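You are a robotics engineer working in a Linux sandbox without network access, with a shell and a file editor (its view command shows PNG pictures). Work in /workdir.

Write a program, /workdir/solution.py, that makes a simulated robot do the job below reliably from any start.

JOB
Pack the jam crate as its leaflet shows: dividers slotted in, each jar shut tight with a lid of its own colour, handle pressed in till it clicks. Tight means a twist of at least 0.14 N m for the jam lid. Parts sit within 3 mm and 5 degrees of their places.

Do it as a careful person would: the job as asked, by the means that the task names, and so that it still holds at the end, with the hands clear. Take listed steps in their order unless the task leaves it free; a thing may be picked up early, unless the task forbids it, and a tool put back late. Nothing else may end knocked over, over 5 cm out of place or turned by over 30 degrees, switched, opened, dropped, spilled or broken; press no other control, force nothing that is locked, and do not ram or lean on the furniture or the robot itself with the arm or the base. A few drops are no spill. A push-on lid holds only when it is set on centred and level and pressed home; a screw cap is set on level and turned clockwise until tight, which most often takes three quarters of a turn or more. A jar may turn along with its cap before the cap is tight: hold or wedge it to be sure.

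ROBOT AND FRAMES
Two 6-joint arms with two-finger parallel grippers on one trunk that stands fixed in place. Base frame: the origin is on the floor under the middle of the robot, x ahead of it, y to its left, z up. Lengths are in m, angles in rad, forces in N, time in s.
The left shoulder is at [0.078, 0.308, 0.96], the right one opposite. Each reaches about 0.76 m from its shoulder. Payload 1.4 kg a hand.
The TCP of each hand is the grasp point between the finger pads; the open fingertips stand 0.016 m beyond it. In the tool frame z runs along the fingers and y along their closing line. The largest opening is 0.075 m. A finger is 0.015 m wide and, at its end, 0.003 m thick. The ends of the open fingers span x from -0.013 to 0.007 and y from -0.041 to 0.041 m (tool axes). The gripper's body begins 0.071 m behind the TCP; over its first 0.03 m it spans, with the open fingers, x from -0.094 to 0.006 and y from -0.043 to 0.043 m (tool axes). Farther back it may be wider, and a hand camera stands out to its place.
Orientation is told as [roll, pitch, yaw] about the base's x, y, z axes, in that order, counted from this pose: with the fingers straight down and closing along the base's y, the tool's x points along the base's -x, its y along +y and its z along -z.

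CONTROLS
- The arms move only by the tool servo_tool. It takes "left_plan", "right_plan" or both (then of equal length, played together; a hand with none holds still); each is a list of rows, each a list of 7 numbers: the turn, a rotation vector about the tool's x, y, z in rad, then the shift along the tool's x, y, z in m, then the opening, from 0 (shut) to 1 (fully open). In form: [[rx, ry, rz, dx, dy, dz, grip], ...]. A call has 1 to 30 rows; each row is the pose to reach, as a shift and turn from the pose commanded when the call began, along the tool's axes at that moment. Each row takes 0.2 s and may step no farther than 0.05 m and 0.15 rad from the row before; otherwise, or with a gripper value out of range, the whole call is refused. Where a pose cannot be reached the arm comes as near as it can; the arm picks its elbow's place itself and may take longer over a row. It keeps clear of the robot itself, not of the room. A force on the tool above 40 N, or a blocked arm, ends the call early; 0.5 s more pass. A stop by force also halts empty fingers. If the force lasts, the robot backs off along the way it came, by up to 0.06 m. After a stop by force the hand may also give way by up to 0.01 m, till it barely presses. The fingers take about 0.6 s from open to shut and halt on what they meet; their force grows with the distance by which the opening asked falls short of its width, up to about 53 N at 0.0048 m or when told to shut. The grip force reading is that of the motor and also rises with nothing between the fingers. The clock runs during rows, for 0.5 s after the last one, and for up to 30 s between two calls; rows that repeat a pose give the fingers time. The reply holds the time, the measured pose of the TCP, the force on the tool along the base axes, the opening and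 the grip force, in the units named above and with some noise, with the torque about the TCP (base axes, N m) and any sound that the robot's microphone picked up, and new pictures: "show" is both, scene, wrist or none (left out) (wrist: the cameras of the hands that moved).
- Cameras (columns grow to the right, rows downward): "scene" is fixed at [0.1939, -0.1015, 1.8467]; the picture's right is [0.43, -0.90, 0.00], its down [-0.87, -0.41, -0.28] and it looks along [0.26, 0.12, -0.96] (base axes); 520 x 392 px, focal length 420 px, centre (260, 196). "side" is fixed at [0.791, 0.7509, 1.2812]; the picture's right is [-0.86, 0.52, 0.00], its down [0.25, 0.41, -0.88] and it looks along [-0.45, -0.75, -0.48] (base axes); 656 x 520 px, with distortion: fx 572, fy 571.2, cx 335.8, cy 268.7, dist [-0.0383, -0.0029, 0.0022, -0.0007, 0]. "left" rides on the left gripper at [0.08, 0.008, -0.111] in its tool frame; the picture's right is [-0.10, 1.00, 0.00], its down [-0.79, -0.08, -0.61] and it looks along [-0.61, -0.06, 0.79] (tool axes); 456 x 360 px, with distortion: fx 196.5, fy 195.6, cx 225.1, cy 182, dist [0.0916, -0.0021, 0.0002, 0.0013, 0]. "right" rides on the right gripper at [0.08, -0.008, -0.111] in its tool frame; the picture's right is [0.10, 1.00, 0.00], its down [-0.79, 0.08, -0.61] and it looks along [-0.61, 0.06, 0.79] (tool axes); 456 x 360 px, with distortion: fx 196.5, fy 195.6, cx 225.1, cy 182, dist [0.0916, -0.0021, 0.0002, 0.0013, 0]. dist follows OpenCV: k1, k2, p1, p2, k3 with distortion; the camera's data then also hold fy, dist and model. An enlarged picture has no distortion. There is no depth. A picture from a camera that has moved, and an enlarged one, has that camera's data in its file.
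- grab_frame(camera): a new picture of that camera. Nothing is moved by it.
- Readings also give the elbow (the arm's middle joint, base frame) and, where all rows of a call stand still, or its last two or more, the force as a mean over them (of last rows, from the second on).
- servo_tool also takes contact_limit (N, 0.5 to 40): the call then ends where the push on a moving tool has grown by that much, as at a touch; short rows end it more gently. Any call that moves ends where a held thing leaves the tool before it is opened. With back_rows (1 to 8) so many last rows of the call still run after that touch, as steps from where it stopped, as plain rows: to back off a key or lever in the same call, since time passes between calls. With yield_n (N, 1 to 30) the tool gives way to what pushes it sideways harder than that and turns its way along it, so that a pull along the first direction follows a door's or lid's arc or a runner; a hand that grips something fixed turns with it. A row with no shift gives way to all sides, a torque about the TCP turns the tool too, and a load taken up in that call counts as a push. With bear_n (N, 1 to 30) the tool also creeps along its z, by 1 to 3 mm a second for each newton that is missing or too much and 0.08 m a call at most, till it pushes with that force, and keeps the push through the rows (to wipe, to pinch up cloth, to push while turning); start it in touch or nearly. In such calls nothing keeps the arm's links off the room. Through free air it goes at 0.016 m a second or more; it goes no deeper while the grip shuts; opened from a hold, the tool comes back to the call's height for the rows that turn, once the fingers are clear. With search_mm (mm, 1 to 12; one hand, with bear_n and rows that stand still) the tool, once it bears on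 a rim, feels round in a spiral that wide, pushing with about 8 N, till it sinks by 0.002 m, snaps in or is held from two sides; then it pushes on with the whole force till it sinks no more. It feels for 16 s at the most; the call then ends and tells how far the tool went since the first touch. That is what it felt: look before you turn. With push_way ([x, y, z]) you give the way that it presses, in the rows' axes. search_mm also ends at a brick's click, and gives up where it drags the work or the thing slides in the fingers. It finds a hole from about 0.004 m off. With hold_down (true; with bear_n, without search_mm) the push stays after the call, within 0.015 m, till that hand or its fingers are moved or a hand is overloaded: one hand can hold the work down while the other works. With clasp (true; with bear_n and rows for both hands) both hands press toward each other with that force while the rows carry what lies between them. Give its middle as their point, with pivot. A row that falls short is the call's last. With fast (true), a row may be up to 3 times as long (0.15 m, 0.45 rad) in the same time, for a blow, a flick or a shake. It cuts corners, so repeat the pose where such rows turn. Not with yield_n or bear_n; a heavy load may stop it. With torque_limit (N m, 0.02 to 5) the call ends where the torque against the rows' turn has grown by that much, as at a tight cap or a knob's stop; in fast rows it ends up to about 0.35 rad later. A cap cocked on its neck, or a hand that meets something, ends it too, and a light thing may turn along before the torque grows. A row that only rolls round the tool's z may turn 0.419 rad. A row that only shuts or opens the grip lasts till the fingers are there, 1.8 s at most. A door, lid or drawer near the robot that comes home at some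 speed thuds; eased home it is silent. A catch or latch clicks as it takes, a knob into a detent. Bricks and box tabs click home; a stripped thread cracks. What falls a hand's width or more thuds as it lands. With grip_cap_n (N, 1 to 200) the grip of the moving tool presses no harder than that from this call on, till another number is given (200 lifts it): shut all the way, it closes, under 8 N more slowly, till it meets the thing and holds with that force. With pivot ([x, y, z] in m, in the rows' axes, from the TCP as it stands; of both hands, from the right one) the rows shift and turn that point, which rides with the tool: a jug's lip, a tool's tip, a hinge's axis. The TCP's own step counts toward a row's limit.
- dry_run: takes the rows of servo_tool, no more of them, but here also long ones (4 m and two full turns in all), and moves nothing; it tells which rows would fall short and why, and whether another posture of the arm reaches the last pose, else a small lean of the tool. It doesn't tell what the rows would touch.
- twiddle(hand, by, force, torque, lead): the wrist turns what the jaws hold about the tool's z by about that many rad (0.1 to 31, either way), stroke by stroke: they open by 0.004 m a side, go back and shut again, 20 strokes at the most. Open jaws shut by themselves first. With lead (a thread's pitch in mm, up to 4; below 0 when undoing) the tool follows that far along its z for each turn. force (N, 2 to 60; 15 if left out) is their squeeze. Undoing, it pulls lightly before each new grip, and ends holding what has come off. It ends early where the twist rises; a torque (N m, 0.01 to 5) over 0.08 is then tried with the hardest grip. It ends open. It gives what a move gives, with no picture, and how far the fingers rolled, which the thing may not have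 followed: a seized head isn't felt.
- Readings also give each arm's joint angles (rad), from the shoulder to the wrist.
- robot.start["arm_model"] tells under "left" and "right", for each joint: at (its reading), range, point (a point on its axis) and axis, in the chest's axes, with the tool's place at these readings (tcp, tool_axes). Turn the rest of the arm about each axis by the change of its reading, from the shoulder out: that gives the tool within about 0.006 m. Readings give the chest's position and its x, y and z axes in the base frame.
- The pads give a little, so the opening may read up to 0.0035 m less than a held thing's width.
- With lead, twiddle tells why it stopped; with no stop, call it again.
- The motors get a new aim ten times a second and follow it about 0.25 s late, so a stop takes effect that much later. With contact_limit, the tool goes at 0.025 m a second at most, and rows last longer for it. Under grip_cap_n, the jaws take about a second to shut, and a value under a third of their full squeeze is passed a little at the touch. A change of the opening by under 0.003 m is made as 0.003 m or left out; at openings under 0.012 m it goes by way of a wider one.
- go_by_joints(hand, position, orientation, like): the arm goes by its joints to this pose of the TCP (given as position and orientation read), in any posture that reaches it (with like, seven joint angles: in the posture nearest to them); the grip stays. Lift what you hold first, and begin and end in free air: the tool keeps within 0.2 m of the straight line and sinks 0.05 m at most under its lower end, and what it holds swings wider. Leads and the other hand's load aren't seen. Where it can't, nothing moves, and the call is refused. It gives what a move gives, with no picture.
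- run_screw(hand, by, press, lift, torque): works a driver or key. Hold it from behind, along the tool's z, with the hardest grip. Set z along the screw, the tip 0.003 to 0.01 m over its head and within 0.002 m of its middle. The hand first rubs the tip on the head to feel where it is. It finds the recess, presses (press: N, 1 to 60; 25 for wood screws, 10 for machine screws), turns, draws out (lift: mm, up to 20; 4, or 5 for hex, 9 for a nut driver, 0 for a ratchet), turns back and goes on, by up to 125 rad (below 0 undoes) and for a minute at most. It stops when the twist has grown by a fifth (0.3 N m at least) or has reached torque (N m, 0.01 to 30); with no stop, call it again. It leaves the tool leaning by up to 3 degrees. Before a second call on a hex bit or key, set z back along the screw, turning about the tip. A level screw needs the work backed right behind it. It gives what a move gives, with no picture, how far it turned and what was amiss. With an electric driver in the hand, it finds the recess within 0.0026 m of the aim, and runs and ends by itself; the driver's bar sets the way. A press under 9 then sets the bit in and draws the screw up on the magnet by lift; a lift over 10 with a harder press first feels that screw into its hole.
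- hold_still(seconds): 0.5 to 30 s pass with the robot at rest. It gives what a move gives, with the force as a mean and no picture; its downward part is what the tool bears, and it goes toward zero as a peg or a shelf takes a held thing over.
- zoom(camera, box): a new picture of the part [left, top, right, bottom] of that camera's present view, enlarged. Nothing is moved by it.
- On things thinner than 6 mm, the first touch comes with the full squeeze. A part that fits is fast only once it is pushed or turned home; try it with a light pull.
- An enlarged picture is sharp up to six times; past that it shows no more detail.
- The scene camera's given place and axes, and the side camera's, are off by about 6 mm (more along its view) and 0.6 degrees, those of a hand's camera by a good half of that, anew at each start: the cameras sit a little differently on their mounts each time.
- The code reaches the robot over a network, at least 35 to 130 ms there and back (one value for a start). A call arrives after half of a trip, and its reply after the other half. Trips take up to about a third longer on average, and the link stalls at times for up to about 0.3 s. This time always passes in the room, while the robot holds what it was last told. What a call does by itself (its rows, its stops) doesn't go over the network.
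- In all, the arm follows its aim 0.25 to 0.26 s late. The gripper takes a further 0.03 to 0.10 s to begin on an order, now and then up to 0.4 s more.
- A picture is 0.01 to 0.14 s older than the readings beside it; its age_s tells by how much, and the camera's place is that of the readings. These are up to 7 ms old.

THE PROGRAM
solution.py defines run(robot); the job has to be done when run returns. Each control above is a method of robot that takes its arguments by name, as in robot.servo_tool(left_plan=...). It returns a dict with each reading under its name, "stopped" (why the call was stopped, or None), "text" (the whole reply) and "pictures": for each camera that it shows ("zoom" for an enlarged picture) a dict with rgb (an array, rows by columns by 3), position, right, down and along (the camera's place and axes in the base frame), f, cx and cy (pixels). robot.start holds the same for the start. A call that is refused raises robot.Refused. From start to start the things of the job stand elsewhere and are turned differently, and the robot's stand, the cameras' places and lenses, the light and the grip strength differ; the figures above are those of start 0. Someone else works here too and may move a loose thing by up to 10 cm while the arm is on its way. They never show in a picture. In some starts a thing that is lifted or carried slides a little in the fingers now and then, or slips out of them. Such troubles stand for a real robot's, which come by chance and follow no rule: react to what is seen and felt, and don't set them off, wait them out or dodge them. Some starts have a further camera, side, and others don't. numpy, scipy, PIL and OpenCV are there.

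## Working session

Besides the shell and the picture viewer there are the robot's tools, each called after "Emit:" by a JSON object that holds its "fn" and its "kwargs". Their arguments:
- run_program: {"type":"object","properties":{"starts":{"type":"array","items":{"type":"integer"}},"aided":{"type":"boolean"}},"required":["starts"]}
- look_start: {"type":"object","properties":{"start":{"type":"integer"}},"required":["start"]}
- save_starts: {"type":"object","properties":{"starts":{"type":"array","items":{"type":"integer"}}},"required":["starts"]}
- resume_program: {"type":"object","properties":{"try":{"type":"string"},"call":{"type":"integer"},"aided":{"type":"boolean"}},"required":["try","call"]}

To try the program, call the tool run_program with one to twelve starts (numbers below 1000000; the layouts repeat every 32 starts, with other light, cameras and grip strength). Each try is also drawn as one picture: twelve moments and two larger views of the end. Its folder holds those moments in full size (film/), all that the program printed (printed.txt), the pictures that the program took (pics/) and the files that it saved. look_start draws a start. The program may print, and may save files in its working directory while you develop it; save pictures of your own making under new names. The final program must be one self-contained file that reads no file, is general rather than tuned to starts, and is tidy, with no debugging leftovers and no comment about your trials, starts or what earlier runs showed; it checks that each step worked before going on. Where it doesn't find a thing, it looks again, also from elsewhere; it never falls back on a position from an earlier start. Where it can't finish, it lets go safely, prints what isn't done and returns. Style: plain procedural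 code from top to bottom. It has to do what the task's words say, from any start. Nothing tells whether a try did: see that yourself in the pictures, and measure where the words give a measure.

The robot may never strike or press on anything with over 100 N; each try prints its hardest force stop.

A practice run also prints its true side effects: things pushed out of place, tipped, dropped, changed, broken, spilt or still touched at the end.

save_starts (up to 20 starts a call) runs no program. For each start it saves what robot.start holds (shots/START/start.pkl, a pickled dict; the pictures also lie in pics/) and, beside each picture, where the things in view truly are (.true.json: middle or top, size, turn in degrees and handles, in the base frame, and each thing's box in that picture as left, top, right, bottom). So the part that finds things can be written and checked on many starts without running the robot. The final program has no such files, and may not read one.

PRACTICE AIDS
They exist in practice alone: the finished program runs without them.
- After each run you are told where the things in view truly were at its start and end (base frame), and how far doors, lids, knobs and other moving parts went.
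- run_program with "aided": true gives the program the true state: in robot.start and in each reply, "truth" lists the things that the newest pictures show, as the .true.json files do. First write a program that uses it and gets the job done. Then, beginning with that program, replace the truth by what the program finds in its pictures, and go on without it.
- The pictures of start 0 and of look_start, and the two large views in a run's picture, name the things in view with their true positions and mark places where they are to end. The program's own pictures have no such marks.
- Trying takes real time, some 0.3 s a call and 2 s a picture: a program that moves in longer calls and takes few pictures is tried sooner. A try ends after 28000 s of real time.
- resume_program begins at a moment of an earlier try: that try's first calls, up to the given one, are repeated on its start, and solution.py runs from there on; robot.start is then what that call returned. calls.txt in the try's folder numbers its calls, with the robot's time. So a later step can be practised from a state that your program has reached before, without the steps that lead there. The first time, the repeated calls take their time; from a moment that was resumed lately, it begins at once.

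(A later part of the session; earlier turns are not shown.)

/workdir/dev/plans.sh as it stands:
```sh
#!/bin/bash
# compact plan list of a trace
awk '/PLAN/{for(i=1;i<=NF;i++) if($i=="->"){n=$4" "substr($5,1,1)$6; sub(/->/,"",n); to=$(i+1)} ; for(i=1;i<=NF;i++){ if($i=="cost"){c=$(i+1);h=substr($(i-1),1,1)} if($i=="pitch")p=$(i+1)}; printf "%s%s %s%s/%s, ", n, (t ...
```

Emit:
{"fn": "run_program", "kwargs": {"starts": [1,4,9,2]}}

```text
start 1: the program ran to its end; ended at 1035 s after 1089 calls; force stops 0; side effects: none; picture: runs/021_start1/film.png
truly, at the start (base frame, m): jam crate middle [0.515, -0.08, 0.76], turned -90.0 degrees; short divider middle [0.531, -0.238, 0.763], turned 2.0 degrees; short divider middle [0.533, -0.278, 0.763], turned 2.0 degrees; long divider middle [0.534, -0.318, 0.763], turned 2.0 degrees; strawberry jam jar middle [0.394, 0.095, 0.773], turned -115.0 degrees; strawberry jam jar middle [0.566, 0.087, 0.773], turned 149.0 degrees; apricot jam jar middle [0.477, 0.072, 0.773], turned -93.0 degrees; apricot jam jar middle [0.313, 0.102, 0.773], turned -167.0 degrees; damson jam jar middle [0.368, 0.21, 0.773], turned -16.0 degrees; damson jam jar middle [0.55, 0.193, 0.773], turned -13.0 degrees; jam lid middle [0.392, -0.096, 0.747], turned -126.0 degrees; jam lid middle [0.33, -0.349, 0.747], turned 0.0 degrees; jam lid middle [0.342, -0.001, 0.747], turned 46.0 degrees; jam lid middle [0.408, -0.172, 0.747], turned 89.0 degrees; jam lid middle [0.354, -0.276, 0.747], turned -22.0 degrees; jam lid middle [0.616, -0.174, 0.747], turned -165.0 degrees
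truly, at the end (base frame, m): jam crate middle [0.507, -0.094, 0.76], turned -93.0 degrees; short divider middle [0.508, -0.066, 0.762], turned -3.0 degrees; short divider middle [0.505, -0.122, 0.762], turned -3.0 degrees; long divider middle [0.506, -0.094, 0.762], turned 87.0 degrees; strawberry jam jar middle [0.537, -0.039, 0.778], turned -95.0 degrees; strawberry jam jar middle [0.481, -0.036, 0.778], turned 84.0 degrees; apricot jam jar middle [0.479, -0.093, 0.778], turned -93.0 degrees; apricot jam jar middle [0.535, -0.095, 0.778], turned 85.0 degrees; damson jam jar middle [0.532, -0.151, 0.778], turned -96.0 degrees; damson jam jar middle [0.476, -0.149, 0.778], turned -94.0 degrees; jam lid middle [0.537, -0.039, 0.808], turned 20.0 degrees; jam lid middle [0.481, -0.036, 0.808], turned 152.0 degrees; jam lid middle [0.479, -0.093, 0.808], turned 142.0 degrees; jam lid middle [0.535, -0.095, 0.808], turned -141.0 degrees; jam lid middle [0.476, -0.149, 0.808], turned 124.0 degrees; jam lid middle [0.532, -0.151, 0.808], turned -28.0 degrees
The crate is packed.

start 4: the program ran to its end; ended at 1572 s after 1623 calls; force stops 0; side effects: none; picture: runs/021_start4/film.png
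truly, at the start (base frame, m): jam crate middle [0.461, -0.09, 0.76], turned -89.0 degrees; short divider middle [0.454, -0.245, 0.763], turned 5.0 degrees; short divider middle [0.458, -0.285, 0.763], turned 5.0 degrees; long divider middle [0.461, -0.325, 0.763], turned 5.0 degrees; strawberry jam jar middle [0.347, 0.103, 0.773], turned -99.0 degrees; strawberry jam jar middle [0.512, 0.195, 0.773], turned 84.0 degrees; apricot jam jar middle [0.348, 0.024, 0.773], turned 19.0 degrees; apricot jam jar middle [0.312, 0.21, 0.773], turned -170.0 degrees; damson jam jar middle [0.491, 0.115, 0.773], turned -86.0 degrees; damson jam jar middle [0.423, 0.197, 0.773], turned -3.0 degrees; jam lid middle [0.273, 0.067, 0.747], turned 46.0 degrees; jam lid middle [0.285, -0.356, 0.747], turned -107.0 degrees; jam lid middle [0.577, -0.17, 0.747], turned 99.0 degrees; jam lid middle [0.573, -0.061, 0.747], turned 150.0 degrees; jam lid middle [0.334, -0.149, 0.747], turned 115.0 degrees; jam lid middle [0.312, -0.083, 0.747], turned -179.0 degrees
truly, at the end (base frame, m): jam crate middle [0.469, -0.088, 0.76], turned -92.0 degrees; short divider middle [0.469, -0.06, 0.762], turned -2.0 degrees; short divider middle [0.467, -0.117, 0.762], turned -2.0 degrees; long divider middle [0.468, -0.088, 0.762], turned 88.0 degrees; strawberry jam jar middle [0.499, -0.033, 0.778], turned -95.0 degrees; strawberry jam jar middle [0.442, -0.031, 0.778], turned 86.0 degrees; apricot jam jar middle [0.497, -0.089, 0.778], turned 84.0 degrees; apricot jam jar middle [0.44, -0.087, 0.778], turned 86.0 degrees; damson jam jar middle [0.495, -0.146, 0.778], turned -95.0 degrees; damson jam jar middle [0.439, -0.145, 0.778], turned -92.0 degrees; jam lid middle [0.499, -0.033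, 0.808], turned 125.0 degrees; jam lid middle [0.442, -0.031, 0.808], turned 102.0 degrees; jam lid middle [0.497, -0.089, 0.808], turned -84.0 degrees; jam lid middle [0.44, -0.087, 0.808], turned -49.0 degrees; jam lid middle [0.495, -0.146, 0.808], turned -90.0 degrees; jam lid middle [0.439, -0.145, 0.808], turned -103.0 degrees
The crate is packed.

start 9: the program ran to its end; ended at 1123 s after 1137 calls; force stops 0; side effects: none; picture: runs/021_start9/film.png
truly, at the start (base frame, m): jam crate middle [0.515, -0.08, 0.76], turned -90.0 degrees; short divider middle [0.53, -0.228, 0.763], turned 1.0 degrees; short divider middle [0.531, -0.268, 0.763], turned 1.0 degrees; long divider middle [0.532, -0.308, 0.763], turned 1.0 degrees; strawberry jam jar middle [0.319, 0.202, 0.773], turned 112.0 degrees; strawberry jam jar middle [0.505, 0.209, 0.773], turned -57.0 degrees; apricot jam jar middle [0.481, 0.104, 0.773], turned 24.0 degrees; apricot jam jar middle [0.415, 0.22, 0.773], turned -137.0 degrees; damson jam jar middle [0.562, 0.072, 0.773], turned 23.0 degrees; damson jam jar middle [0.348, 0.107, 0.773], turned 167.0 degrees; jam lid middle [0.409, -0.104, 0.747], turned -79.0 degrees; jam lid middle [0.366, -0.387, 0.747], turned -149.0 degrees; jam lid middle [0.334, 0.013, 0.747], turned -39.0 degrees; jam lid middle [0.356, -0.22, 0.747], turned -31.0 degrees; jam lid middle [0.338, -0.291, 0.747], turned -140.0 degrees; jam lid middle [0.337, -0.105, 0.747], turned -120.0 degrees
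truly, at the end (base frame, m): jam crate middle [0.459, -0.089, 0.76], turned -91.0 degrees; short divider middle [0.459, -0.061, 0.762], turned -1.0 degrees; short divider middle [0.458, -0.118, 0.762], turned -2.0 degrees; long divider middle [0.459, -0.089, 0.762], turned 89.0 degrees; strawberry jam jar middle [0.432, -0.033, 0.778], turned 89.0 degrees; strawberry jam jar middle [0.489, -0.034, 0.778], turned -94.0 degrees; apricot jam jar middle [0.487, -0.09, 0.778], turned -96.0 degrees; apricot jam jar middle [0.431, -0.089, 0.778], turned -91.0 degrees; damson jam jar middle [0.43, -0.146, 0.778], turned -89.0 degrees; damson jam jar middle [0.486, -0.146, 0.778], turned 90.0 degrees; jam lid middle [0.432, -0.033, 0.808], turned 77.0 degrees; jam lid middle [0.489, -0.034, 0.808], turned -84.0 degrees; jam lid middle [0.487, -0.09, 0.808], turned 143.0 degrees; jam lid middle [0.431, -0.089, 0.808], turned 171.0 degrees; jam lid middle [0.43, -0.146, 0.808], turned 25.0 degrees; jam lid middle [0.486, -0.146, 0.808], turned -7.0 degrees
The crate is packed.

start 2: the program ran to its end; ended at 1449 s after 1575 calls; force stops 1, the hardest at 40 N; side effects: none; picture: runs/021_start2/film.png
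truly, at the start (base frame, m): jam crate middle [0.509, 0.021, 0.76], turned -87.0 degrees; short divider middle [0.521, -0.123, 0.763], turned -3.0 degrees; short divider middle [0.519, -0.163, 0.763], turned -3.0 degrees; long divider middle [0.517, -0.203, 0.763], turned -3.0 degrees; strawberry jam jar middle [0.387, 0.211, 0.773], turned -49.0 degrees; strawberry jam jar middle [0.6, 0.301, 0.773], turned 31.0 degrees; apricot jam jar middle [0.471, 0.198, 0.773], turned -74.0 degrees; apricot jam jar middle [0.363, 0.313, 0.773], turned 176.0 degrees; damson jam jar middle [0.604, 0.176, 0.773], turned 74.0 degrees; damson jam jar middle [0.492, 0.301, 0.773], turned -69.0 degrees; jam lid middle [0.617, 0.023, 0.747], turned 17.0 degrees; jam lid middle [0.333, 0.025, 0.747], turned 94.0 degrees; jam lid middle [0.396, 0.023, 0.747], turned -89.0 degrees; jam lid middle [0.648, -0.05, 0.747], turned -55.0 degrees; jam lid middle [0.365, -0.105, 0.747], turned -65.0 degrees; jam lid middle [0.376, 0.13, 0.747], turned -170.0 degrees
truly, at the end (base frame, m): jam crate middle [0.434, 0.039, 0.76], turned -89.0 degrees; short divider middle [0.434, 0.068, 0.762], turned 0.0 degrees; short divider middle [0.434, 0.011, 0.762], turned 1.0 degrees; long divider middle [0.434, 0.039, 0.762], turned 91.0 degrees; strawberry jam jar middle [0.463, 0.096, 0.778], turned 89.0 degrees; strawberry jam jar middle [0.406, 0.095, 0.778], turned -89.0 degrees; apricot jam jar middle [0.463, 0.039, 0.778], turned 90.0 degrees; apricot jam jar middle [0.407, 0.04, 0.778], turned 91.0 degrees; damson jam jar middle [0.406, -0.017, 0.778], turned 88.0 degrees; damson jam jar middle [0.463, -0.016, 0.778], turned -88.0 degrees; jam lid middle [0.463, 0.096, 0.808], turned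 120.0 degrees; jam lid middle [0.406, 0.095, 0.808], turned -25.0 degrees; jam lid middle [0.463, 0.039, 0.808], turned -51.0 degrees; jam lid middle [0.407, 0.04, 0.808], turned 118.0 degrees; jam lid middle [0.406, -0.017, 0.808], turned 91.0 degrees; jam lid middle [0.463, -0.016, 0.808], turned -107.0 degrees
The crate is packed.
```

```bash
cd /workdir; for s in 1 4 9 2; do echo "== $s"; dev/plans.sh runs/021_start$s/trace.txt; grep -E "askew" runs/021_start$s/trace.txt | awk '{k=$5$6; if(k!=p) printf " | %s", k; p=k; printf " %s(%s)", $7,$8} END{print ""}'; grep pattern runs/021_start$s/trace.txt | awk '$5==0.014{printf "%s ", $4} END{print ""}'; done
```

```text
== 1
CRATE* r0.0/10, short1 r1.9/10, short2 r1.9/10, long r3.1/7, Jo2 r0.2/15, Jr2 r0.7/20, Jr1 l1.6/25, Jo1 r1.6/25, Jp1 r3.8/30, Jp2 l5.5/35, Lp1 r0.1/10, Lo1 r0.3/15, Lr1 r0.3/10, Lo2 r1.8/10, Lr2 r2.1/20, Lp2 r3.5/25, <  SLIPPED Lpurple 2 ><  SB 1 ><  SLIPPED rack >Lp2 r0.6/10, handle r0.2/15, 
 | purple2 -1.3(-0.08) | orange2 -0.6(-0.08) | orange1 -2.1(-0.14) -0.4(-0.03) | purple1 -1.9(-0.02) 0.1(-0.16)
0.67 0.72 0.80 0.72 0.35 0.61 
== 4
Lo2* r6.6/25, short1 r1.9/10, short2 r1.9/10, long r3.1/7, Jo2 r0.0/10, Jr2 r0.2/15, Jr1 l0.2/15, Jo1 l1.6/25, Jp2 r4.3/35, <  SB 1 >Jp2 r0.0/10, <  SB 2 >Jp2 r0.0/10, <  SB 3 ><  SLIPPED Jpurple 2 >Jp2 r0.0/10, Jp1 l4.3/35, Lo2 r0.1/10, Lp1 r0.3/10, Lr2 r0.4/15, Lp2 r1.7/10, Lr1 r2.3/5, Lo1 r2.8/20, handle r0.0/10, <  SLIPPED handle ><  SB 4 ><  SLIPPED crate >handle r0.0/10, 
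 | purple1 -3.4(-0.11) -2.7(-0.15) -0.2(-0.08)
0.53 0.54 0.75 0.60 0.08 0.32 0.10 0.31 
== 9
Lr1* r5.0/10, CRATE* r0.0/10, short1 r1.9/10, short2 r1.9/10, long r3.1/7, Jp2 r0.2/15, <  SB 1 ><  LOST Jpurple 2 >Jr1 l1.4/20, Jr2 l0.2/15, Jp2 r1.6/25, Jo1 l2.8/30, Jo2 l1.0/20, Jp1 l4.3/35, Lr1 r0.1/10, Lp1 r0.2/10, Lr2 r0.3/15, Lp2 r0.5/10, Lo1 r0.6/10, Lo2 r1.6/10, handle r0.0/10, 
 | red2 -6.1(0.03) -5.2(-0.10) -2.8(-0.08) | purple1 -3.5(-0.04) -4.5(-0.07) -1.7(-0.14) | purple2 -2.2(-0.04) -1.9(-0.05) -0.4(-0.14) | orange2 -4.6(-0.04) -2.8(-0.08) -0.1(-0.14)
0.60 0.48 0.64 0.53 0.09 0.52 0.81 
== 2
Lp2* l5.0/10, Lo2* l5.0/10, CRATE* l0.0/10, short1 r2.1/15, short2 r1.9/10, long r3.1/11, <  SLIPPED longivider ><  SLIPPED longivider ><  SB 1 ><  SLIPPED rack >long l0.9/10, <  SLIPPED longivider ><  SB 2 >long l0.9/10, <  SLIPPED longivider ><  SB 3 >long l0.9/10, <  SLIPPED longivider ><  SB 4 >long l0.9/10, <  SLIPPED longivider ><  SB 5 >long l0.9/10, <  SLIPPED longivider ><  SB 6 >long l0.9/10, <  SLIPPED longivider ><  SB 7 >long l0.9/10, <  SLIPPED longivider ><  SB 8 >long l0.9/10, Jr1 l0.0/10, Jo1 l0.0/10, <  SB 9 ><  DROPPED Jorange 1 >Jo1 l0.0/10, <  SB 10 ><  LOST Jorange 1 >Jo1 l0.0/10, Jo2 l0.0/10, Jp2 l0.2/15, Jr2 l1.0/20, <  SB 11 ><  DROPPED Jred 2 >Jr2 l0.7/20, Jp1 l1.6/25, Lo2 l0.1/10, Lp1 r0.2/10, Lr1 l0.3/5, Lp2 l1.6/15, <  SB 12 ><  SLIPPED crate >Lp2 l1.6/15, Lr2 l7.9/40, Lo1 r9.9/40, handle r1.1/20, 
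 | orange1 -2.8(-0.04) | red2 -3.3(-0.08) -2.5(-0.08) -0.5(-0.11) | purple2 -3.7(-0.01) -3.0(-0.10) -0.0(-0.04) | orange2 -2.6(-0.12)
0.67 0.40 0.78 0.58 0.70 0.67 
```

```bash
cd /workdir; R=runs/021_start2; awk '/PLAN long/{p=1} p{print} /SETBACK 3/{exit}' $R/trace.txt | grep -v "fit scene\|bare\|checkp" | cut -c1-150 | head -70
```

```text
[187 196s] PLAN long divider -> crate right cost 3.1 pitch 11 [0. 0.]
[190 200s] fit right rack q 0.72 n 385 moved [-0.4 -0.1  0.2  0.4 -4.6  0.7] other 0.70 
[191 200s] fit right long divider q 0.87 n 86 moved [-0.1  0.  -0.  -0.3 -0.   0.3] other 0.87 
[193 202s] fit right long divider q 0.91 n 86 moved [-0.1  0.1 -0.1 -0.6 -0.8  0.1]  
[197 204s] fit right long divider q 0.87 n 96 moved [0.  0.1 0.1 0.3 0.6 0.2]  
[197 204s] before close [ 0.2 -0.   0.2 -0.3 -1.1 -0.7]
[198 206s] width 0.0029
[201 208s] fit right long divider q 0.88 n 58 moved [ 1.2 -0.3  0.1  0.5  0.9 -0.5] other 0.87 
[201 208s] deliver long divider crate 0.9
[203 212s] fit right long divider q 0.77 n 55 moved [-0.3  3.5  0.1 -3.5 -0.8  3.5] other 0.65 
[203 212s] SLIPPED long divider
[204 212s] fit right crate q 0.82 n 365 moved [-0.2 -0.   0.1 -2.4 -2.9  0.4] other 0.81 
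[206 214s] fit right crate q 0.81 n 347 moved [-0.  -0.  -0.3  1.2  1.2  0.3]  
[207 214s] fit right long divider q 0.82 n 55 moved [-0.   2.2 -0.  -2.6 -0.4  2.5] other 0.83 
[210 217s] settled [ 0.2  0.1  0.  -0.5 -0.6 39. ]
[211 218s] lower [-0.4 -0.4  0.1  0.5 -0.7 38.1] lag 2.1 [5.7, 4.8, -0.6]
[212 219s] lower [-0.3 -0.4 -0.2  0.5  0.3 37.8] lag 4.8 [-1.7, -2.4, 0.4]
[213 219s] lower [-0.1 -0.4 -0.2  0.7 -1.1 37.6] lag 7.5 [-0.7, -1.1, 1.6]
[214 220s] lower [ 0.1  0.1  0.3  1.2  0.4 35. ] lag 8.0 [1.1, 0.6, 0.6]
[215 221s] lower [-0.  -0.2 -0.  -0.6 -0.6 31.8] lag 5.4 [3.7, 2.9, 0.9]
[216 222s] lower [-0.  -0.1 -0.  -0.7 -0.5 31.3] lag 7.9 [-1.1, -0.6, 1.4]
[217 222s] lower [-0.1 -0.2  0.1 -0.7 -0.9 31.3] lag 10.9 [6.3, 3.9, 2.8]
[218 223s] lower [-0.  -0.1  0.1 -0.7 -0.6 30.8] lag 11.0 [-3.7, -3.2, 2.5]
[219 224s] lower [ 0.2 -0.  -0.1 -1.  -1.  31. ] lag 11.8 [-9.5, -7.6, 1.2]
[220 225s] lower [ 0.2  0.1  0.   0.6  0.5 31.5] lag 12.8 [-3.0, -3.8, 1.6]
[221 226s] lower [-0.2  0.1  0.2  1.1  0.2 31.7] lag 13.7 [10.7, 7.4, 1.9]
[222 226s] lower [-0.2 -0.2 -0.1  0.8  0.4 30.9] lag 13.5 [1.8, 0.8, 3.4]
[223 227s] lower [-0.3 -0.2 -0.2 -0.7 -0.7 30.3] lag 13.5 [-5.1, -4.3, 1.7]
[224 228s] lower [-0.3 -0.2 -0.2 -1.1 -1.1 30.3] lag 14.1 [-4.1, -4.1, 1.6]
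[225 229s] lower [ 0.2  0.2 -0.2 -0.6 -1.3 31.2] lag 15.6 [-3.1, -2.3, 2.4]
[226 230s] lower [ 0.4  0.5  0.3  0.3 -1.4 31.4] lag 16.4 [-4.0, -2.6, 2.9]
[227 230s] lower [ 0.2  0.2 -0.1  0.7  0.  29.8] lag 15.4 [2.5, 0.8, 3.8]
[230 233s] fit right crate q 0.82 n 329 moved [-0.1 -0.1  0.  -0.9 -1.7 -2.5] other 0.82 
[230 233s] down [-0.1 -0.1 -0.2 -0.2  0.2 25.1] [-6.0, -6.2, 17.7]
[236 240s] fit right crate q 0.66 n 393 moved [ 0.  -0.3 -0.   0.1  0.3  1.4] other 0.66 
[237 240s] fit right long divider q 0.76 n 90 moved [ 0.1 -8.8 -0.3  2.8 -1.2 20.4] other 0.17 
[237 240s] SLIPPED long divider
[237 240s] LEFT AT long divider [ 0.1 -8.4 -0.5  2.5 -1.1 20.3]
[237 240s] SETBACK 1 False
[241 248s] SLIPPED rack
[254 248s] PLAN long divider -> crate left cost 0.9 pitch 10 [0. 0.]
[257 256s] fit left  crate q 0.73 n 387 moved [-0.2  0.3 -0.3 -0.3  0.3  1. ] other 0.73 
[258 256s] fit left  long divider q 0.69 n 114 moved [0.2 0.  0.2 0.3 0.7 1.2] other 0.77 
[260 258s] fit left  long divider q 0.69 n 113 moved [-0.  -0.1  0.   0.6  0.5 -0.6]  
[262 260s] fit left  long divider q 0.68 n 112 moved [-0.1 -0.1  0.1  0.8 -0.2 -0.8]  
[262 260s] before close [ 0.1 -0.1  0.3 -1.2 -0.3 -1.4]
[263 261s] width 0.0032
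[266 263s] fit left  crate q 0.72 n 326 moved [-0.5  0.1  0.   0.   0.7 -2.6] other 0.72 
[266 263s] down [-1.3 -0.8  0.1 -0.9 -1.3 18.1] [1.5, -3.5, 15.7]
[272 270s] fit left  crate q 0.74 n 418 moved [-0.   0.3 -0.1 -0.9  1.3  1. ] other 0.74 
[273 270s] fit left  long divider q 0.80 n 112 moved [ 0.7 -8.5 -0.7  5.5 -0.1 20.9] other 0.09 
[273 270s] SLIPPED long divider
[273 270s] LEFT AT long divider [ 0.9 -8.1 -0.9  4.7 -0.7 19.5]
[273 270s] SETBACK 2 False
[290 276s] PLAN long divider -> crate left cost 0.9 pitch 10 [0. 0.]
[293 285s] fit left  crate q 0.72 n 389 moved [-0.2  0.3 -0.2  0.  -0.8  0.7] other 0.72 
[294 285s] fit left  long divider q 0.71 n 114 moved [-0.6 -0.9  0.9  1.   1.5  2.1] other 0.72 
[296 286s] fit left  long divider q 0.78 n 114 moved [-0.1 -0.1  0.1 -0.  -0.5  0.2]  
[298 288s] fit left  long divider q 0.75 n 112 moved [ 0.  -0.   0.1  0.5 -0.5  0.3]  
[298 288s] before close [ 0.2 -0.2  0.3 -0.7 -0.   0.4]
[299 289s] width 0.0032
[302 291s] fit left  crate q 0.73 n 335 moved [-0.4 -0.1  0.  -0.7  0.1 -2.9] other 0.73 
[302 291s] down [-1.4 -1.8  0.2  1.5 -0.5 19.8] [-5.1, 1.4, 17.6]
[308 299s] fit left  crate q 0.75 n 420 moved [-0.2  0.3 -0.  -1.3  1.   1.3] other 0.75 
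[309 299s] fit left  long divider q 0.83 n 112 moved [ 0.4 -8.6 -0.1  4.9 -1.5 21. ] other 0.13 
[309 299s] SLIPPED long divider
[309 299s] LEFT AT long divider [ 0.5 -8.2 -0.3  4.2 -1.9 19.8]
[309 299s] SETBACK 3 False
```

```bash
cd /workdir; R=runs/021_start2; for k in 9 10 11 12; do grep -B7 -A1 "SETBACK $k " $R/trace.txt | cut -c1-330; echo; done; grep -n "passed its limit" $R/trace.txt | cut -c1-200; grep -c heard $R/trace.txt;  grep -h heard runs/021*/trace.txt | grep -o "heard.*" | sort | uniq -c
```

```text
[575 521s] bare {'jar purple 2': 0.07}
[576 521s] fit left  jar orange 1 q 0.65 n 187 moved [-0.1 -0.2  0.   1.7 -1.1  1.3] other 0.65 
[578 522s] fit left  jar orange 1 q 0.61 n 183 moved [-0.   0.  -0.   0.5 -0.6 -0.3]  
[582 525s] fit left  jar orange 1 q 0.58 n 177 moved [-0.   0.   0.  -0.1  0.   0.2]  
[582 525s] before close [ 0.2 -0.2 -0.   1.1  0.9  0.3]
[583 526s] width 0.0339
[584 526s]    call servo_tool {} F [0.7, 0.0, -1.6] M [-0.04, -0.06, 0.02] w 0.0 stopped in row 4 (left hand): the held thing left the tool; the commanded p []
[586 530s] SETBACK 9 False
[587 531s] DROPPED jar orange 1

[602 536s] pattern 0.01 0.058
[602 536s] fit scene jar orange 1 q 0.79 n 220 moved [ 0.1 -0.  -1.8 -1.4 -2.5  0.6]  
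[602 536s] labels jar orange 1 -1.88
[602 536s] checkpoint
[602 536s] PLAN jar orange 1 -> crate left cost 0.0 pitch 10 [ 0.  28.7]
[604 545s] bare {'jar purple 2': 0.07}
[605 545s] fit left  jar orange 1 q 0.02 n 186 moved [ 0.1  0.1  0.  -1.2  2.1  1.7] other 0.03 REJECTED
[605 545s] SETBACK 10 False
[609 553s] fit scene crate q 0.75 n 658 moved [-0.  -0.2 -0.3 -0.2 -0.  -1.1] other 0.74 

[729 657s] fit left  jar red 2 q 0.61 n 184 moved [ 0.  -0.1  0.3  0.4  0.4 -0.1]  
[735 662s] fit left  jar red 2 q 0.60 n 181 moved [-0.   0.1  0.1 -0.3 -1.1  0.2]  
[735 662s] before close [ 0.1 -0.2 -0.1  0.2  0.6  0.1]
[736 663s] width 0.0336
[739 665s] fit left  jar red 2 q 0.65 n 168 moved [ 0.1  0.   0.4 -0.   0.2  0.2] other 0.65 
[739 665s] deliver jar red 2 crate 0.0
[740 665s]    call servo_tool {} F [4.8, 0.2, 1.8] M [-0.01, 0.12, 0.02] w 0.0 stopped in row 4 (left hand): the held thing left the tool; the commanded p []
[740 666s] SETBACK 11 False
[741 668s] DROPPED jar red 2

[1153 1060s] fit left  lid purple 2 q 0.46 n 84 moved [-1.1  0.8 -0.1 -0.3 -1.  -1.5] other 0.50 
[1155 1061s] fit left  lid purple 2 q 0.50 n 84 moved [-0.9  0.6  0.  -0.3 -0.3  0.8]  
[1161 1065s] fit left  lid purple 2 q 0.47 n 84 moved [-0.7  0.6 -0.1 -0.2 -0.1 -0.4]  
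[1161 1065s] before close [ 0.1 -0.4 -0.2 -1.4 -1.1 -2.2]
[1164 1067s]    call servo_tool {} F [0.7, -0.9, -1.2] M [0.02, -0.02, 0.01] w 0.0441 stopped in row 1 (left hand): the force on the tool passed its limit at 40  ['stops so far: 1, the hardest at 40 N']
[1164 1068s] width 0.0441
[1165 1068s]    call servo_tool {} F [0.1, 0.2, 0.9] M [0.03, 0.02, 0.0] w 0.056 None ['stops so far: 1, the hardest at 40 N']
[1165 1069s] SETBACK 12 False
[1166 1069s]    call servo_tool {} F [-4.0, 1.8, -1.2] M [-0.01, -0.12, 0.04] w 0.056 None ['stops so far: 1, the hardest at 40 N']

896:[1164 1067s]    call servo_tool {} F [0.7, -0.9, -1.2] M [0.02, -0.02, 0.01] w 0.0441 stopped in row 1 (left hand): the force on the tool passed its limit at 40  ['stops so far: 1, the hardest at 
1
      1 heard: snap', 'stops so far: 1, the hardest at 40 N']
      3 heard: snap']
```

```bash
cd /workdir && wc -l src/*.py && cat build.py && ls runs | tail -20
```

```text
   86 src/a_base.py
  106 src/b_solids.py
   95 src/c_parts.py
  128 src/d_fit.py
   44 src/e_arm.py
  151 src/f_filter.py
  280 src/g_look.py
  209 src/h_move.py
  192 src/i_plan.py
  272 src/j_handle.py
  174 src/k_job.py
 1737 total
import glob,sys,re
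def core(): return '\n\n\n'.join(open(f).read().strip('\n') for f in sorted(glob.glob('/workdir/src/*.py')))+'\n'
if __name__=='__main__':
    s=core()
    if sys.argv[1:]==['--final']: s=''.join(l for l in s.splitlines(True) if '#DEV' not in l)
    else:
        for f in sys.argv[1:]: s+='\n\n'+open('/workdir/dev/'+f).read()
    open('/workdir/solution.py','w').write(s); compile(s,'solution.py','exec'); print(len(s.splitlines()),'lines')
015_start4
016_start4
017_start33
017_start34
017_start35
017_start37
017_start38
017_start39
017_start40
017_start44
018_start0
018_start1
018_start4
018_start9
019_start4
020_start4
021_start1
021_start2
021_start4
021_start9
```

```bash
cd /workdir && cat src/a_base.py src/b_solids.py src/c_parts.py
```

```text
"""Packs the jam crate: dividers, jars, lids and handle, in the order of the leaflet.

Every part is found by fitting the edges of its model to camera pictures. The fits feed one
Kalman filter that holds the poses of the parts, the cameras and the hands' true poses.
Lengths are in m and angles in rad, unless a name or comment says mm.
"""
import functools
import itertools

import cv2
import numpy as np
from scipy.ndimage import median_filter
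from scipy.spatial.transform import Rotation

MM = 0.001
DEG = np.pi / 180
TABLE_Z = 0.74
HANDS = ("left", "right")
UP = np.array([0.0, 0.0, 1.0])
FINGERS_DOWN = np.diag([-1.0, 1.0, -1.0])


# ---------------------------------------------------------------- poses

def unit(v):
    return v / np.maximum(np.linalg.norm(v, axis=-1, keepdims=True), 1e-12)


def wrap(angle, period=2 * np.pi):
    return (angle + period / 2) % period - period / 2


def turn(vector):
    return Rotation.from_rotvec(vector).as_matrix()


def pose(rotation=np.eye(3), position=(0, 0, 0)):
    matrix = np.zeros(np.broadcast_shapes(rotation.shape[:-2], np.shape(position)[:-1]) + (4, 4))
    matrix[..., :3, :3], matrix[..., :3, 3], matrix[..., 3, 3] = rotation, position, 1
    return matrix


def shift(x=0.0, y=0.0, z=0.0):
    return pose(position=(x, y, z))


def upright(position, yaw=0.0):
    return pose(turn(yaw * UP), position)


def inverse(matrix):
    return pose(matrix[:3, :3].T, -matrix[:3, :3].T @ matrix[:3, 3])


def carry(matrix, points):
    """Points moved by a pose, or by each of many poses."""
    return points @ np.swapaxes(matrix[..., :3, :3], -1, -2) + (matrix[:3, 3] if matrix.ndim == 2 else matrix[:, None, :3, 3])


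def from_twist(twist):
    return pose(turn(twist[..., :3]), twist[..., 3:])


def to_twist(matrix):
    return np.concatenate([Rotation.from_matrix(matrix[..., :3, :3]).as_rotvec(), matrix[..., :3, 3]], -1)


def adjoint(matrix):
    """Carries a small twist (turn, shift) from the frame of matrix into its parent frame."""
    rotation = matrix[:3, :3]
    return np.block([[rotation, np.zeros((3, 3))], [np.cross(matrix[:3, 3], rotation.T).T, rotation]])


def yaw_of(matrix):
    return np.arctan2(matrix[1, 0], matrix[0, 0])


def tilt_of(matrix):
    return np.arccos(np.clip(matrix[2, 2], -1, 1))


def tool_pose(position, yaw=0.0, pitch=0.0):
    """The fingers point down, leaning by pitch toward the heading yaw; the camera trails behind."""
    return pose(turn(yaw * UP) @ turn([0, -pitch, 0]) @ FINGERS_DOWN, position)


# ---------------------------------------------------------------- models made of convex solids

def solid(rings, colour, crease=0.5, weight=1.0, opaque=True, spacing=6 * MM):
    """A convex solid lofted through rings of corners (mm), with sample points on its edges.

    An edge counts with weight where it is an outline, and with crease where both its faces show.
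    """
    rings = np.array(rings, float) * MM
    ahead = np.roll(rings, -1, 1)
    middle = rings.mean((0, 1))
    along = ahead - rings
    sides = unit(np.cross(along[:-1] + along[1:], rings[1:] - rings[:-1]))
    cap = unit(np.cross(rings[0] - rings[0].mean(0), along[0]).sum(0))
    faces = np.concatenate([np.broadcast_to(cap, rings[:1].shape), sides, np.broadcast_to(cap, rings[:1].shape)])
    on_face = np.concatenate([rings[:1], rings[:-1], rings[-1:]])
    faces = faces * np.sign(((on_face - middle) * faces).sum(-1, keepdims=True))
    groups = [(rings, ahead, faces[:-1], faces[1:]), (rings[:-1], rings[1:], faces[1:-1], np.roll(faces[1:-1], 1, 1))]
    start, end, first, second = (np.concatenate([g[k].reshape(-1, 3) for g in groups]) for k in range(4))
    counts = np.maximum(1, np.linalg.norm(end - start, axis=1) / spacing + 0.37).astype(int)
    edge = np.repeat(np.arange(len(counts)), counts)
    share = np.concatenate([(np.arange(n) + 0.5) / n for n in counts])[:, None]
    planes = np.c_[faces.reshape(-1, 3), (faces * on_face).sum(-1).ravel()]
    sharp = (first * second).sum(1)[edge] < 0.8
    return {"point": start[edge] + share * (end - start)[edge], "tangent": unit(end - start)[edge],
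            "first": first[edge], "second": second[edge], "crease": crease * sharp,
            "weight": np.full(len(edge), weight), "colour": np.tile(np.log(np.add(colour, 15.0)), (len(edge), 1)),
            "planes": np.unique(planes.round(7), axis=0), "corners": rings.reshape(-1, 3), "opaque": opaque}


def moved(solids, matrix):
    """Copies of solids at another pose."""
    copies = []
    for part in solids:
        copy = dict(part, point=carry(matrix, part["point"]), corners=carry(matrix, part["corners"]))
        copy.update({key: part[key] @ matrix[:3, :3].T for key in ("tangent", "first", "second")})
        normals = part["planes"][:, :3] @ matrix[:3, :3].T
        copies.append(dict(copy, planes=np.c_[normals, part["planes"][:, 3] + normals @ matrix[:3, 3]]))
    return copies


def depth_outside(part, points):
    """How far points lie outside a solid (below zero inside it)."""
    return (part["planes"][:, :3] @ points.T - part["planes"][:, 3:]).max(0)


def assemble(solids):
    """Joins solids to a model, leaving out the edges that are buried or lie in flush joints."""
    keys = ("point", "tangent", "first", "second", "crease", "weight", "colour")
    model = {key: np.concatenate([part[key] for part in solids]) for key in keys}
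    first, second = model["first"], model["second"]
    owner = np.repeat(np.arange(len(solids)), [len(part["point"]) for part in solids])

    def filled(offset):
        probe = model["point"] + 0.1 * MM * offset
        return np.any([(depth_outside(part, probe) < 0) & (owner != k) & part["opaque"]
                       for k, part in enumerate(solids)], axis=0)

    past_first, past_second = (filled(unit(a - b * (a * b).sum(1, keepdims=True)) - 0.3 * b)
                               for a, b in ((second, first), (first, second)))
    beyond = filled(first + second)
    keep = (past_first == beyond) & ~past_second | (past_second == beyond) & ~past_first
    model["hollow"] = beyond
    model = {key: value[keep] for key, value in model.items()}
    model["solids"] = solids
    model["corners"] = np.concatenate([part["corners"] for part in solids])
    return model


def slab(outline, axis, low, high, colour, **look):
    """A flat outline drawn out along an axis from low to high."""
    return solid([np.insert(np.array(outline, float), axis, level, axis=1) for level in (low, high)], colour, **look)


def block(xs, ys, zs, colour, **look):
    return slab([(xs[0], ys[0]), (xs[1], ys[0]), (xs[1], ys[1]), (xs[0], ys[1])], 2, *zs, colour, **look)


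def circle(radius, count=40):
    angles = np.arange(count) * 2 * np.pi / count
    return radius * np.c_[np.cos(angles), np.sin(angles)]


def rounded_square(half, radius):
    angles = (np.arange(4)[:, None] + np.linspace(0, 1, 4)).ravel() * np.pi / 2
    centres = np.repeat([(1, 1), (-1, 1), (-1, -1), (1, -1)], 4, axis=0) * (half - radius)
    return centres + radius * np.c_[np.cos(angles), np.sin(angles)]


def stack(levels, colour, **look):
    """A solid through (outline, height) levels."""
    return solid([np.insert(outline, 2, height, axis=1) for outline, height in levels], colour, **look)


def patch(outline, height, colour, **look):
    """A level patch of colour: so thin and so undercut that its whole border is an outline."""
    return stack([(outline * 0.01, height - 0.02), (outline, height)], colour, **look)


def ray_span(part, origins, directions):
    """Where rays enter and leave a solid; they miss it where the first exceeds the second."""
    normals, offsets = part["planes"][:, :3], part["planes"][:, 3]
    rate = directions @ normals.T
    reach = (offsets - origins @ normals.T) / np.where(np.abs(rate) < 1e-12, 1e-12, rate)
    return np.where(rate < 0, reach, -np.inf).max(-1), np.where(rate >= 0, reach, np.inf).min(-1)


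# ---------------------------------------------------------------- the parts (models in mm, origin under the middle)

MAT, PINE, BIRCH, WALNUT = (85, 105, 145), (205, 160, 100), (215, 190, 130), (130, 80, 55)
GREY, STEEL, WHITE, BLACK = (125, 120, 100), (200, 200, 200), (240, 240, 240), (25, 25, 27)
JAMS = {"red": (170, 45, 50), "orange": (215, 125, 50), "purple": (75, 55, 75)}
CLOTHS = {"red": (190, 70, 75), "orange": (220, 150, 70), "purple": (125, 85, 160)}
FLOOR_Z, WALL_Z, SOCKET_Z = 4.7 * MM, 40 * MM, 33.8 * MM
DIVIDER_HEIGHT, JAR_HEIGHT, LID_HEIGHT, BAR_Z = 34 * MM, 66 * MM, 14 * MM, 108.2 * MM
RACK_PLACES = {"short divider 1": shift(0, 80 * MM, 6 * MM), "short divider 2": shift(0, 40 * MM, 6 * MM),
               "long divider": shift(0, 0, 6 * MM), "handle": shift(0, -46 * MM, 6 * MM)}

JARS, LIDS = ([f"{kind} {colour} {number}" for colour in JAMS for number in (1, 2)] for kind in ("jar", "lid"))


def kind_of(name):
    """Names start with the kind of part; those of jars and lids go on with their colour."""
    return name.split()[0]


def colour_of(name):
    return name.split()[1]


def crate_solids():
    solids = [block((-90.6, 90.6), (-62.5, 62.5), (0, 4), PINE)]
    steel = {"colour": STEEL, "crease": 0.3, "weight": 0.5}
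    for s in (1, -1):
        solids += [block((-90.6, 90.6), (s * 57.4, s * 62.5), (4, 40), PINE),
                   block((s * 85.6, s * 90.6), (-57.4, 57.4), (4, 40), PINE),
                   block((s * 98.1, s * 100.6), (-13, 13), (12, 33.8), **steel)]
        solids += [block(xs, (s * 55.4, s * 57.4), (4, 40), PINE)
                   for xs in ((-85.6, -30.85), (-26.15, 26.15), (30.85, 85.6))]
        for t in (1, -1):
            solids += [block((s * 83.6, s * 85.6), (t * 2.35, t * 55.4), (4, 40), PINE),
                       block((s * 90.6, s * 98.1), (t * 10.5, t * 13), (12, 33.8), **steel)]
    return solids


def short_divider_solids():
    wing = np.array([(2.45, 0), (53.95, 0), (56.7, 2.75), (56.7, 34), (3.95, 34), (2.45, 31)])
    return [slab(wing * (s, 1), 1, -2, 2, BIRCH) for s in (1, -1)] + [block((-2.45, 2.45), (-2, 2), (0, 16.5), BIRCH)]


def long_divider_solids():
    wing = np.array([(30.95, 0), (82.25, 0), (85, 2.75), (85, 34), (30.95, 34)])
    solids = [block((-26.05, 26.05), (-2, 2), (0, 34), BIRCH)]
    for s in (1, -1):
        solids += [slab(wing * (s, 1), 1, -2, 2, BIRCH), block((s * 26.05, s * 30.95), (-2, 2), (17.5, 34), BIRCH)]
    return solids


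def handle_solids():
    legs = [block((s * 91.6, s * 97.1), (-9.8, 9.8), (0, 120), WALNUT) for s in (1, -1)]
    return legs + [slab(circle(6.9, 24) + (0, BAR_Z / MM), 0, -91.6, 91.6, WALNUT)]


def rack_solids():
    solids = [block((-49.8, 49.8), (-16, 96), (0, 6), GREY), block((-104, 104), (-61.6, -16), (0, 6), GREY)]
    for s in (1, -1):
        solids += [block((-34.8, 34.8), (y + s * 2.3, y + s * 8.3), (6, 16), GREY) for y in (0, 40, 80)]
        solids += [block((x - 5.8, x + 5.8), (s * 10.3 - 46, s * 15.6 - 46), (6, 16.5), GREY) for x in (-94.35, 94.35)]
    return solids


def jar_solids(colour):
    jam, filling, glass = np.array(JAMS[colour]), rounded_square(22.85, 8.5), rounded_square(24.9, 8.9)
    return [stack([(filling * 0.995, 5.8), (filling * 0.995, 45.9)], 0.8 * jam + 0.1 * np.array(MAT), crease=0, weight=0.5),
            patch(filling, 46.2, 1.15 * jam + 15, spacing=3 * MM),
            stack([(glass, 2), (glass, 42)], MAT, crease=0, weight=0.3, opaque=False),
            stack([(glass, 0), (glass, 48), (0.75 * glass, 52)], MAT, crease=0, weight=0, opaque=False),
            stack([(circle(16.9), 52), (circle(16.9), 65.7)], (150, 150, 150), crease=0, weight=0),
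            patch(circle(17), 66, WHITE), patch(circle(15.1), 66.2, 0.5 * jam + 40)]


def lid_solids(colour):
    cloth = np.array(CLOTHS[colour])
    return [stack([(circle(19.85), 0.3), (circle(19.85), 13.2)], 0.7 * cloth ** 2 / cloth.max(), crease=0),
            patch(circle(19.35), 14, 0.7 * cloth + 70, weight=0.7)]


def finger_solids(opening):
    """Both fingers in the tool's frame, their pads that far (m) apart."""
    sections = ((16, 3.1, -7.3, 5.1, 0.45), (-12.1, 7.7, -26.1, 5.8, 0), (-32, 15.9, -44, 6, 0), (-55, 25.4, -94, 6, 0))
    rings = np.array([[(front, inner, z), (front, outer, z), (back, 3, z), (back, inner, z)]
                      for z, outer, back, front, inner in sections]) + (0, opening / MM / 2, 0)
    return [solid(rings[k:k + 2] * (1, s, 1), BLACK, crease=0, weight=weight, spacing=2 * MM)
            for s in (1, -1) for k, weight in enumerate((1, 1, 0))]


def solids_of(name):
    kind = kind_of(name)
    if kind in ("jar", "lid"):
        return (jar_solids if kind == "jar" else lid_solids)(colour_of(name))
    return {"crate": crate_solids, "rack": rack_solids, "handle": handle_solids,
            "short": short_divider_solids, "long": long_divider_solids}[kind]()
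```

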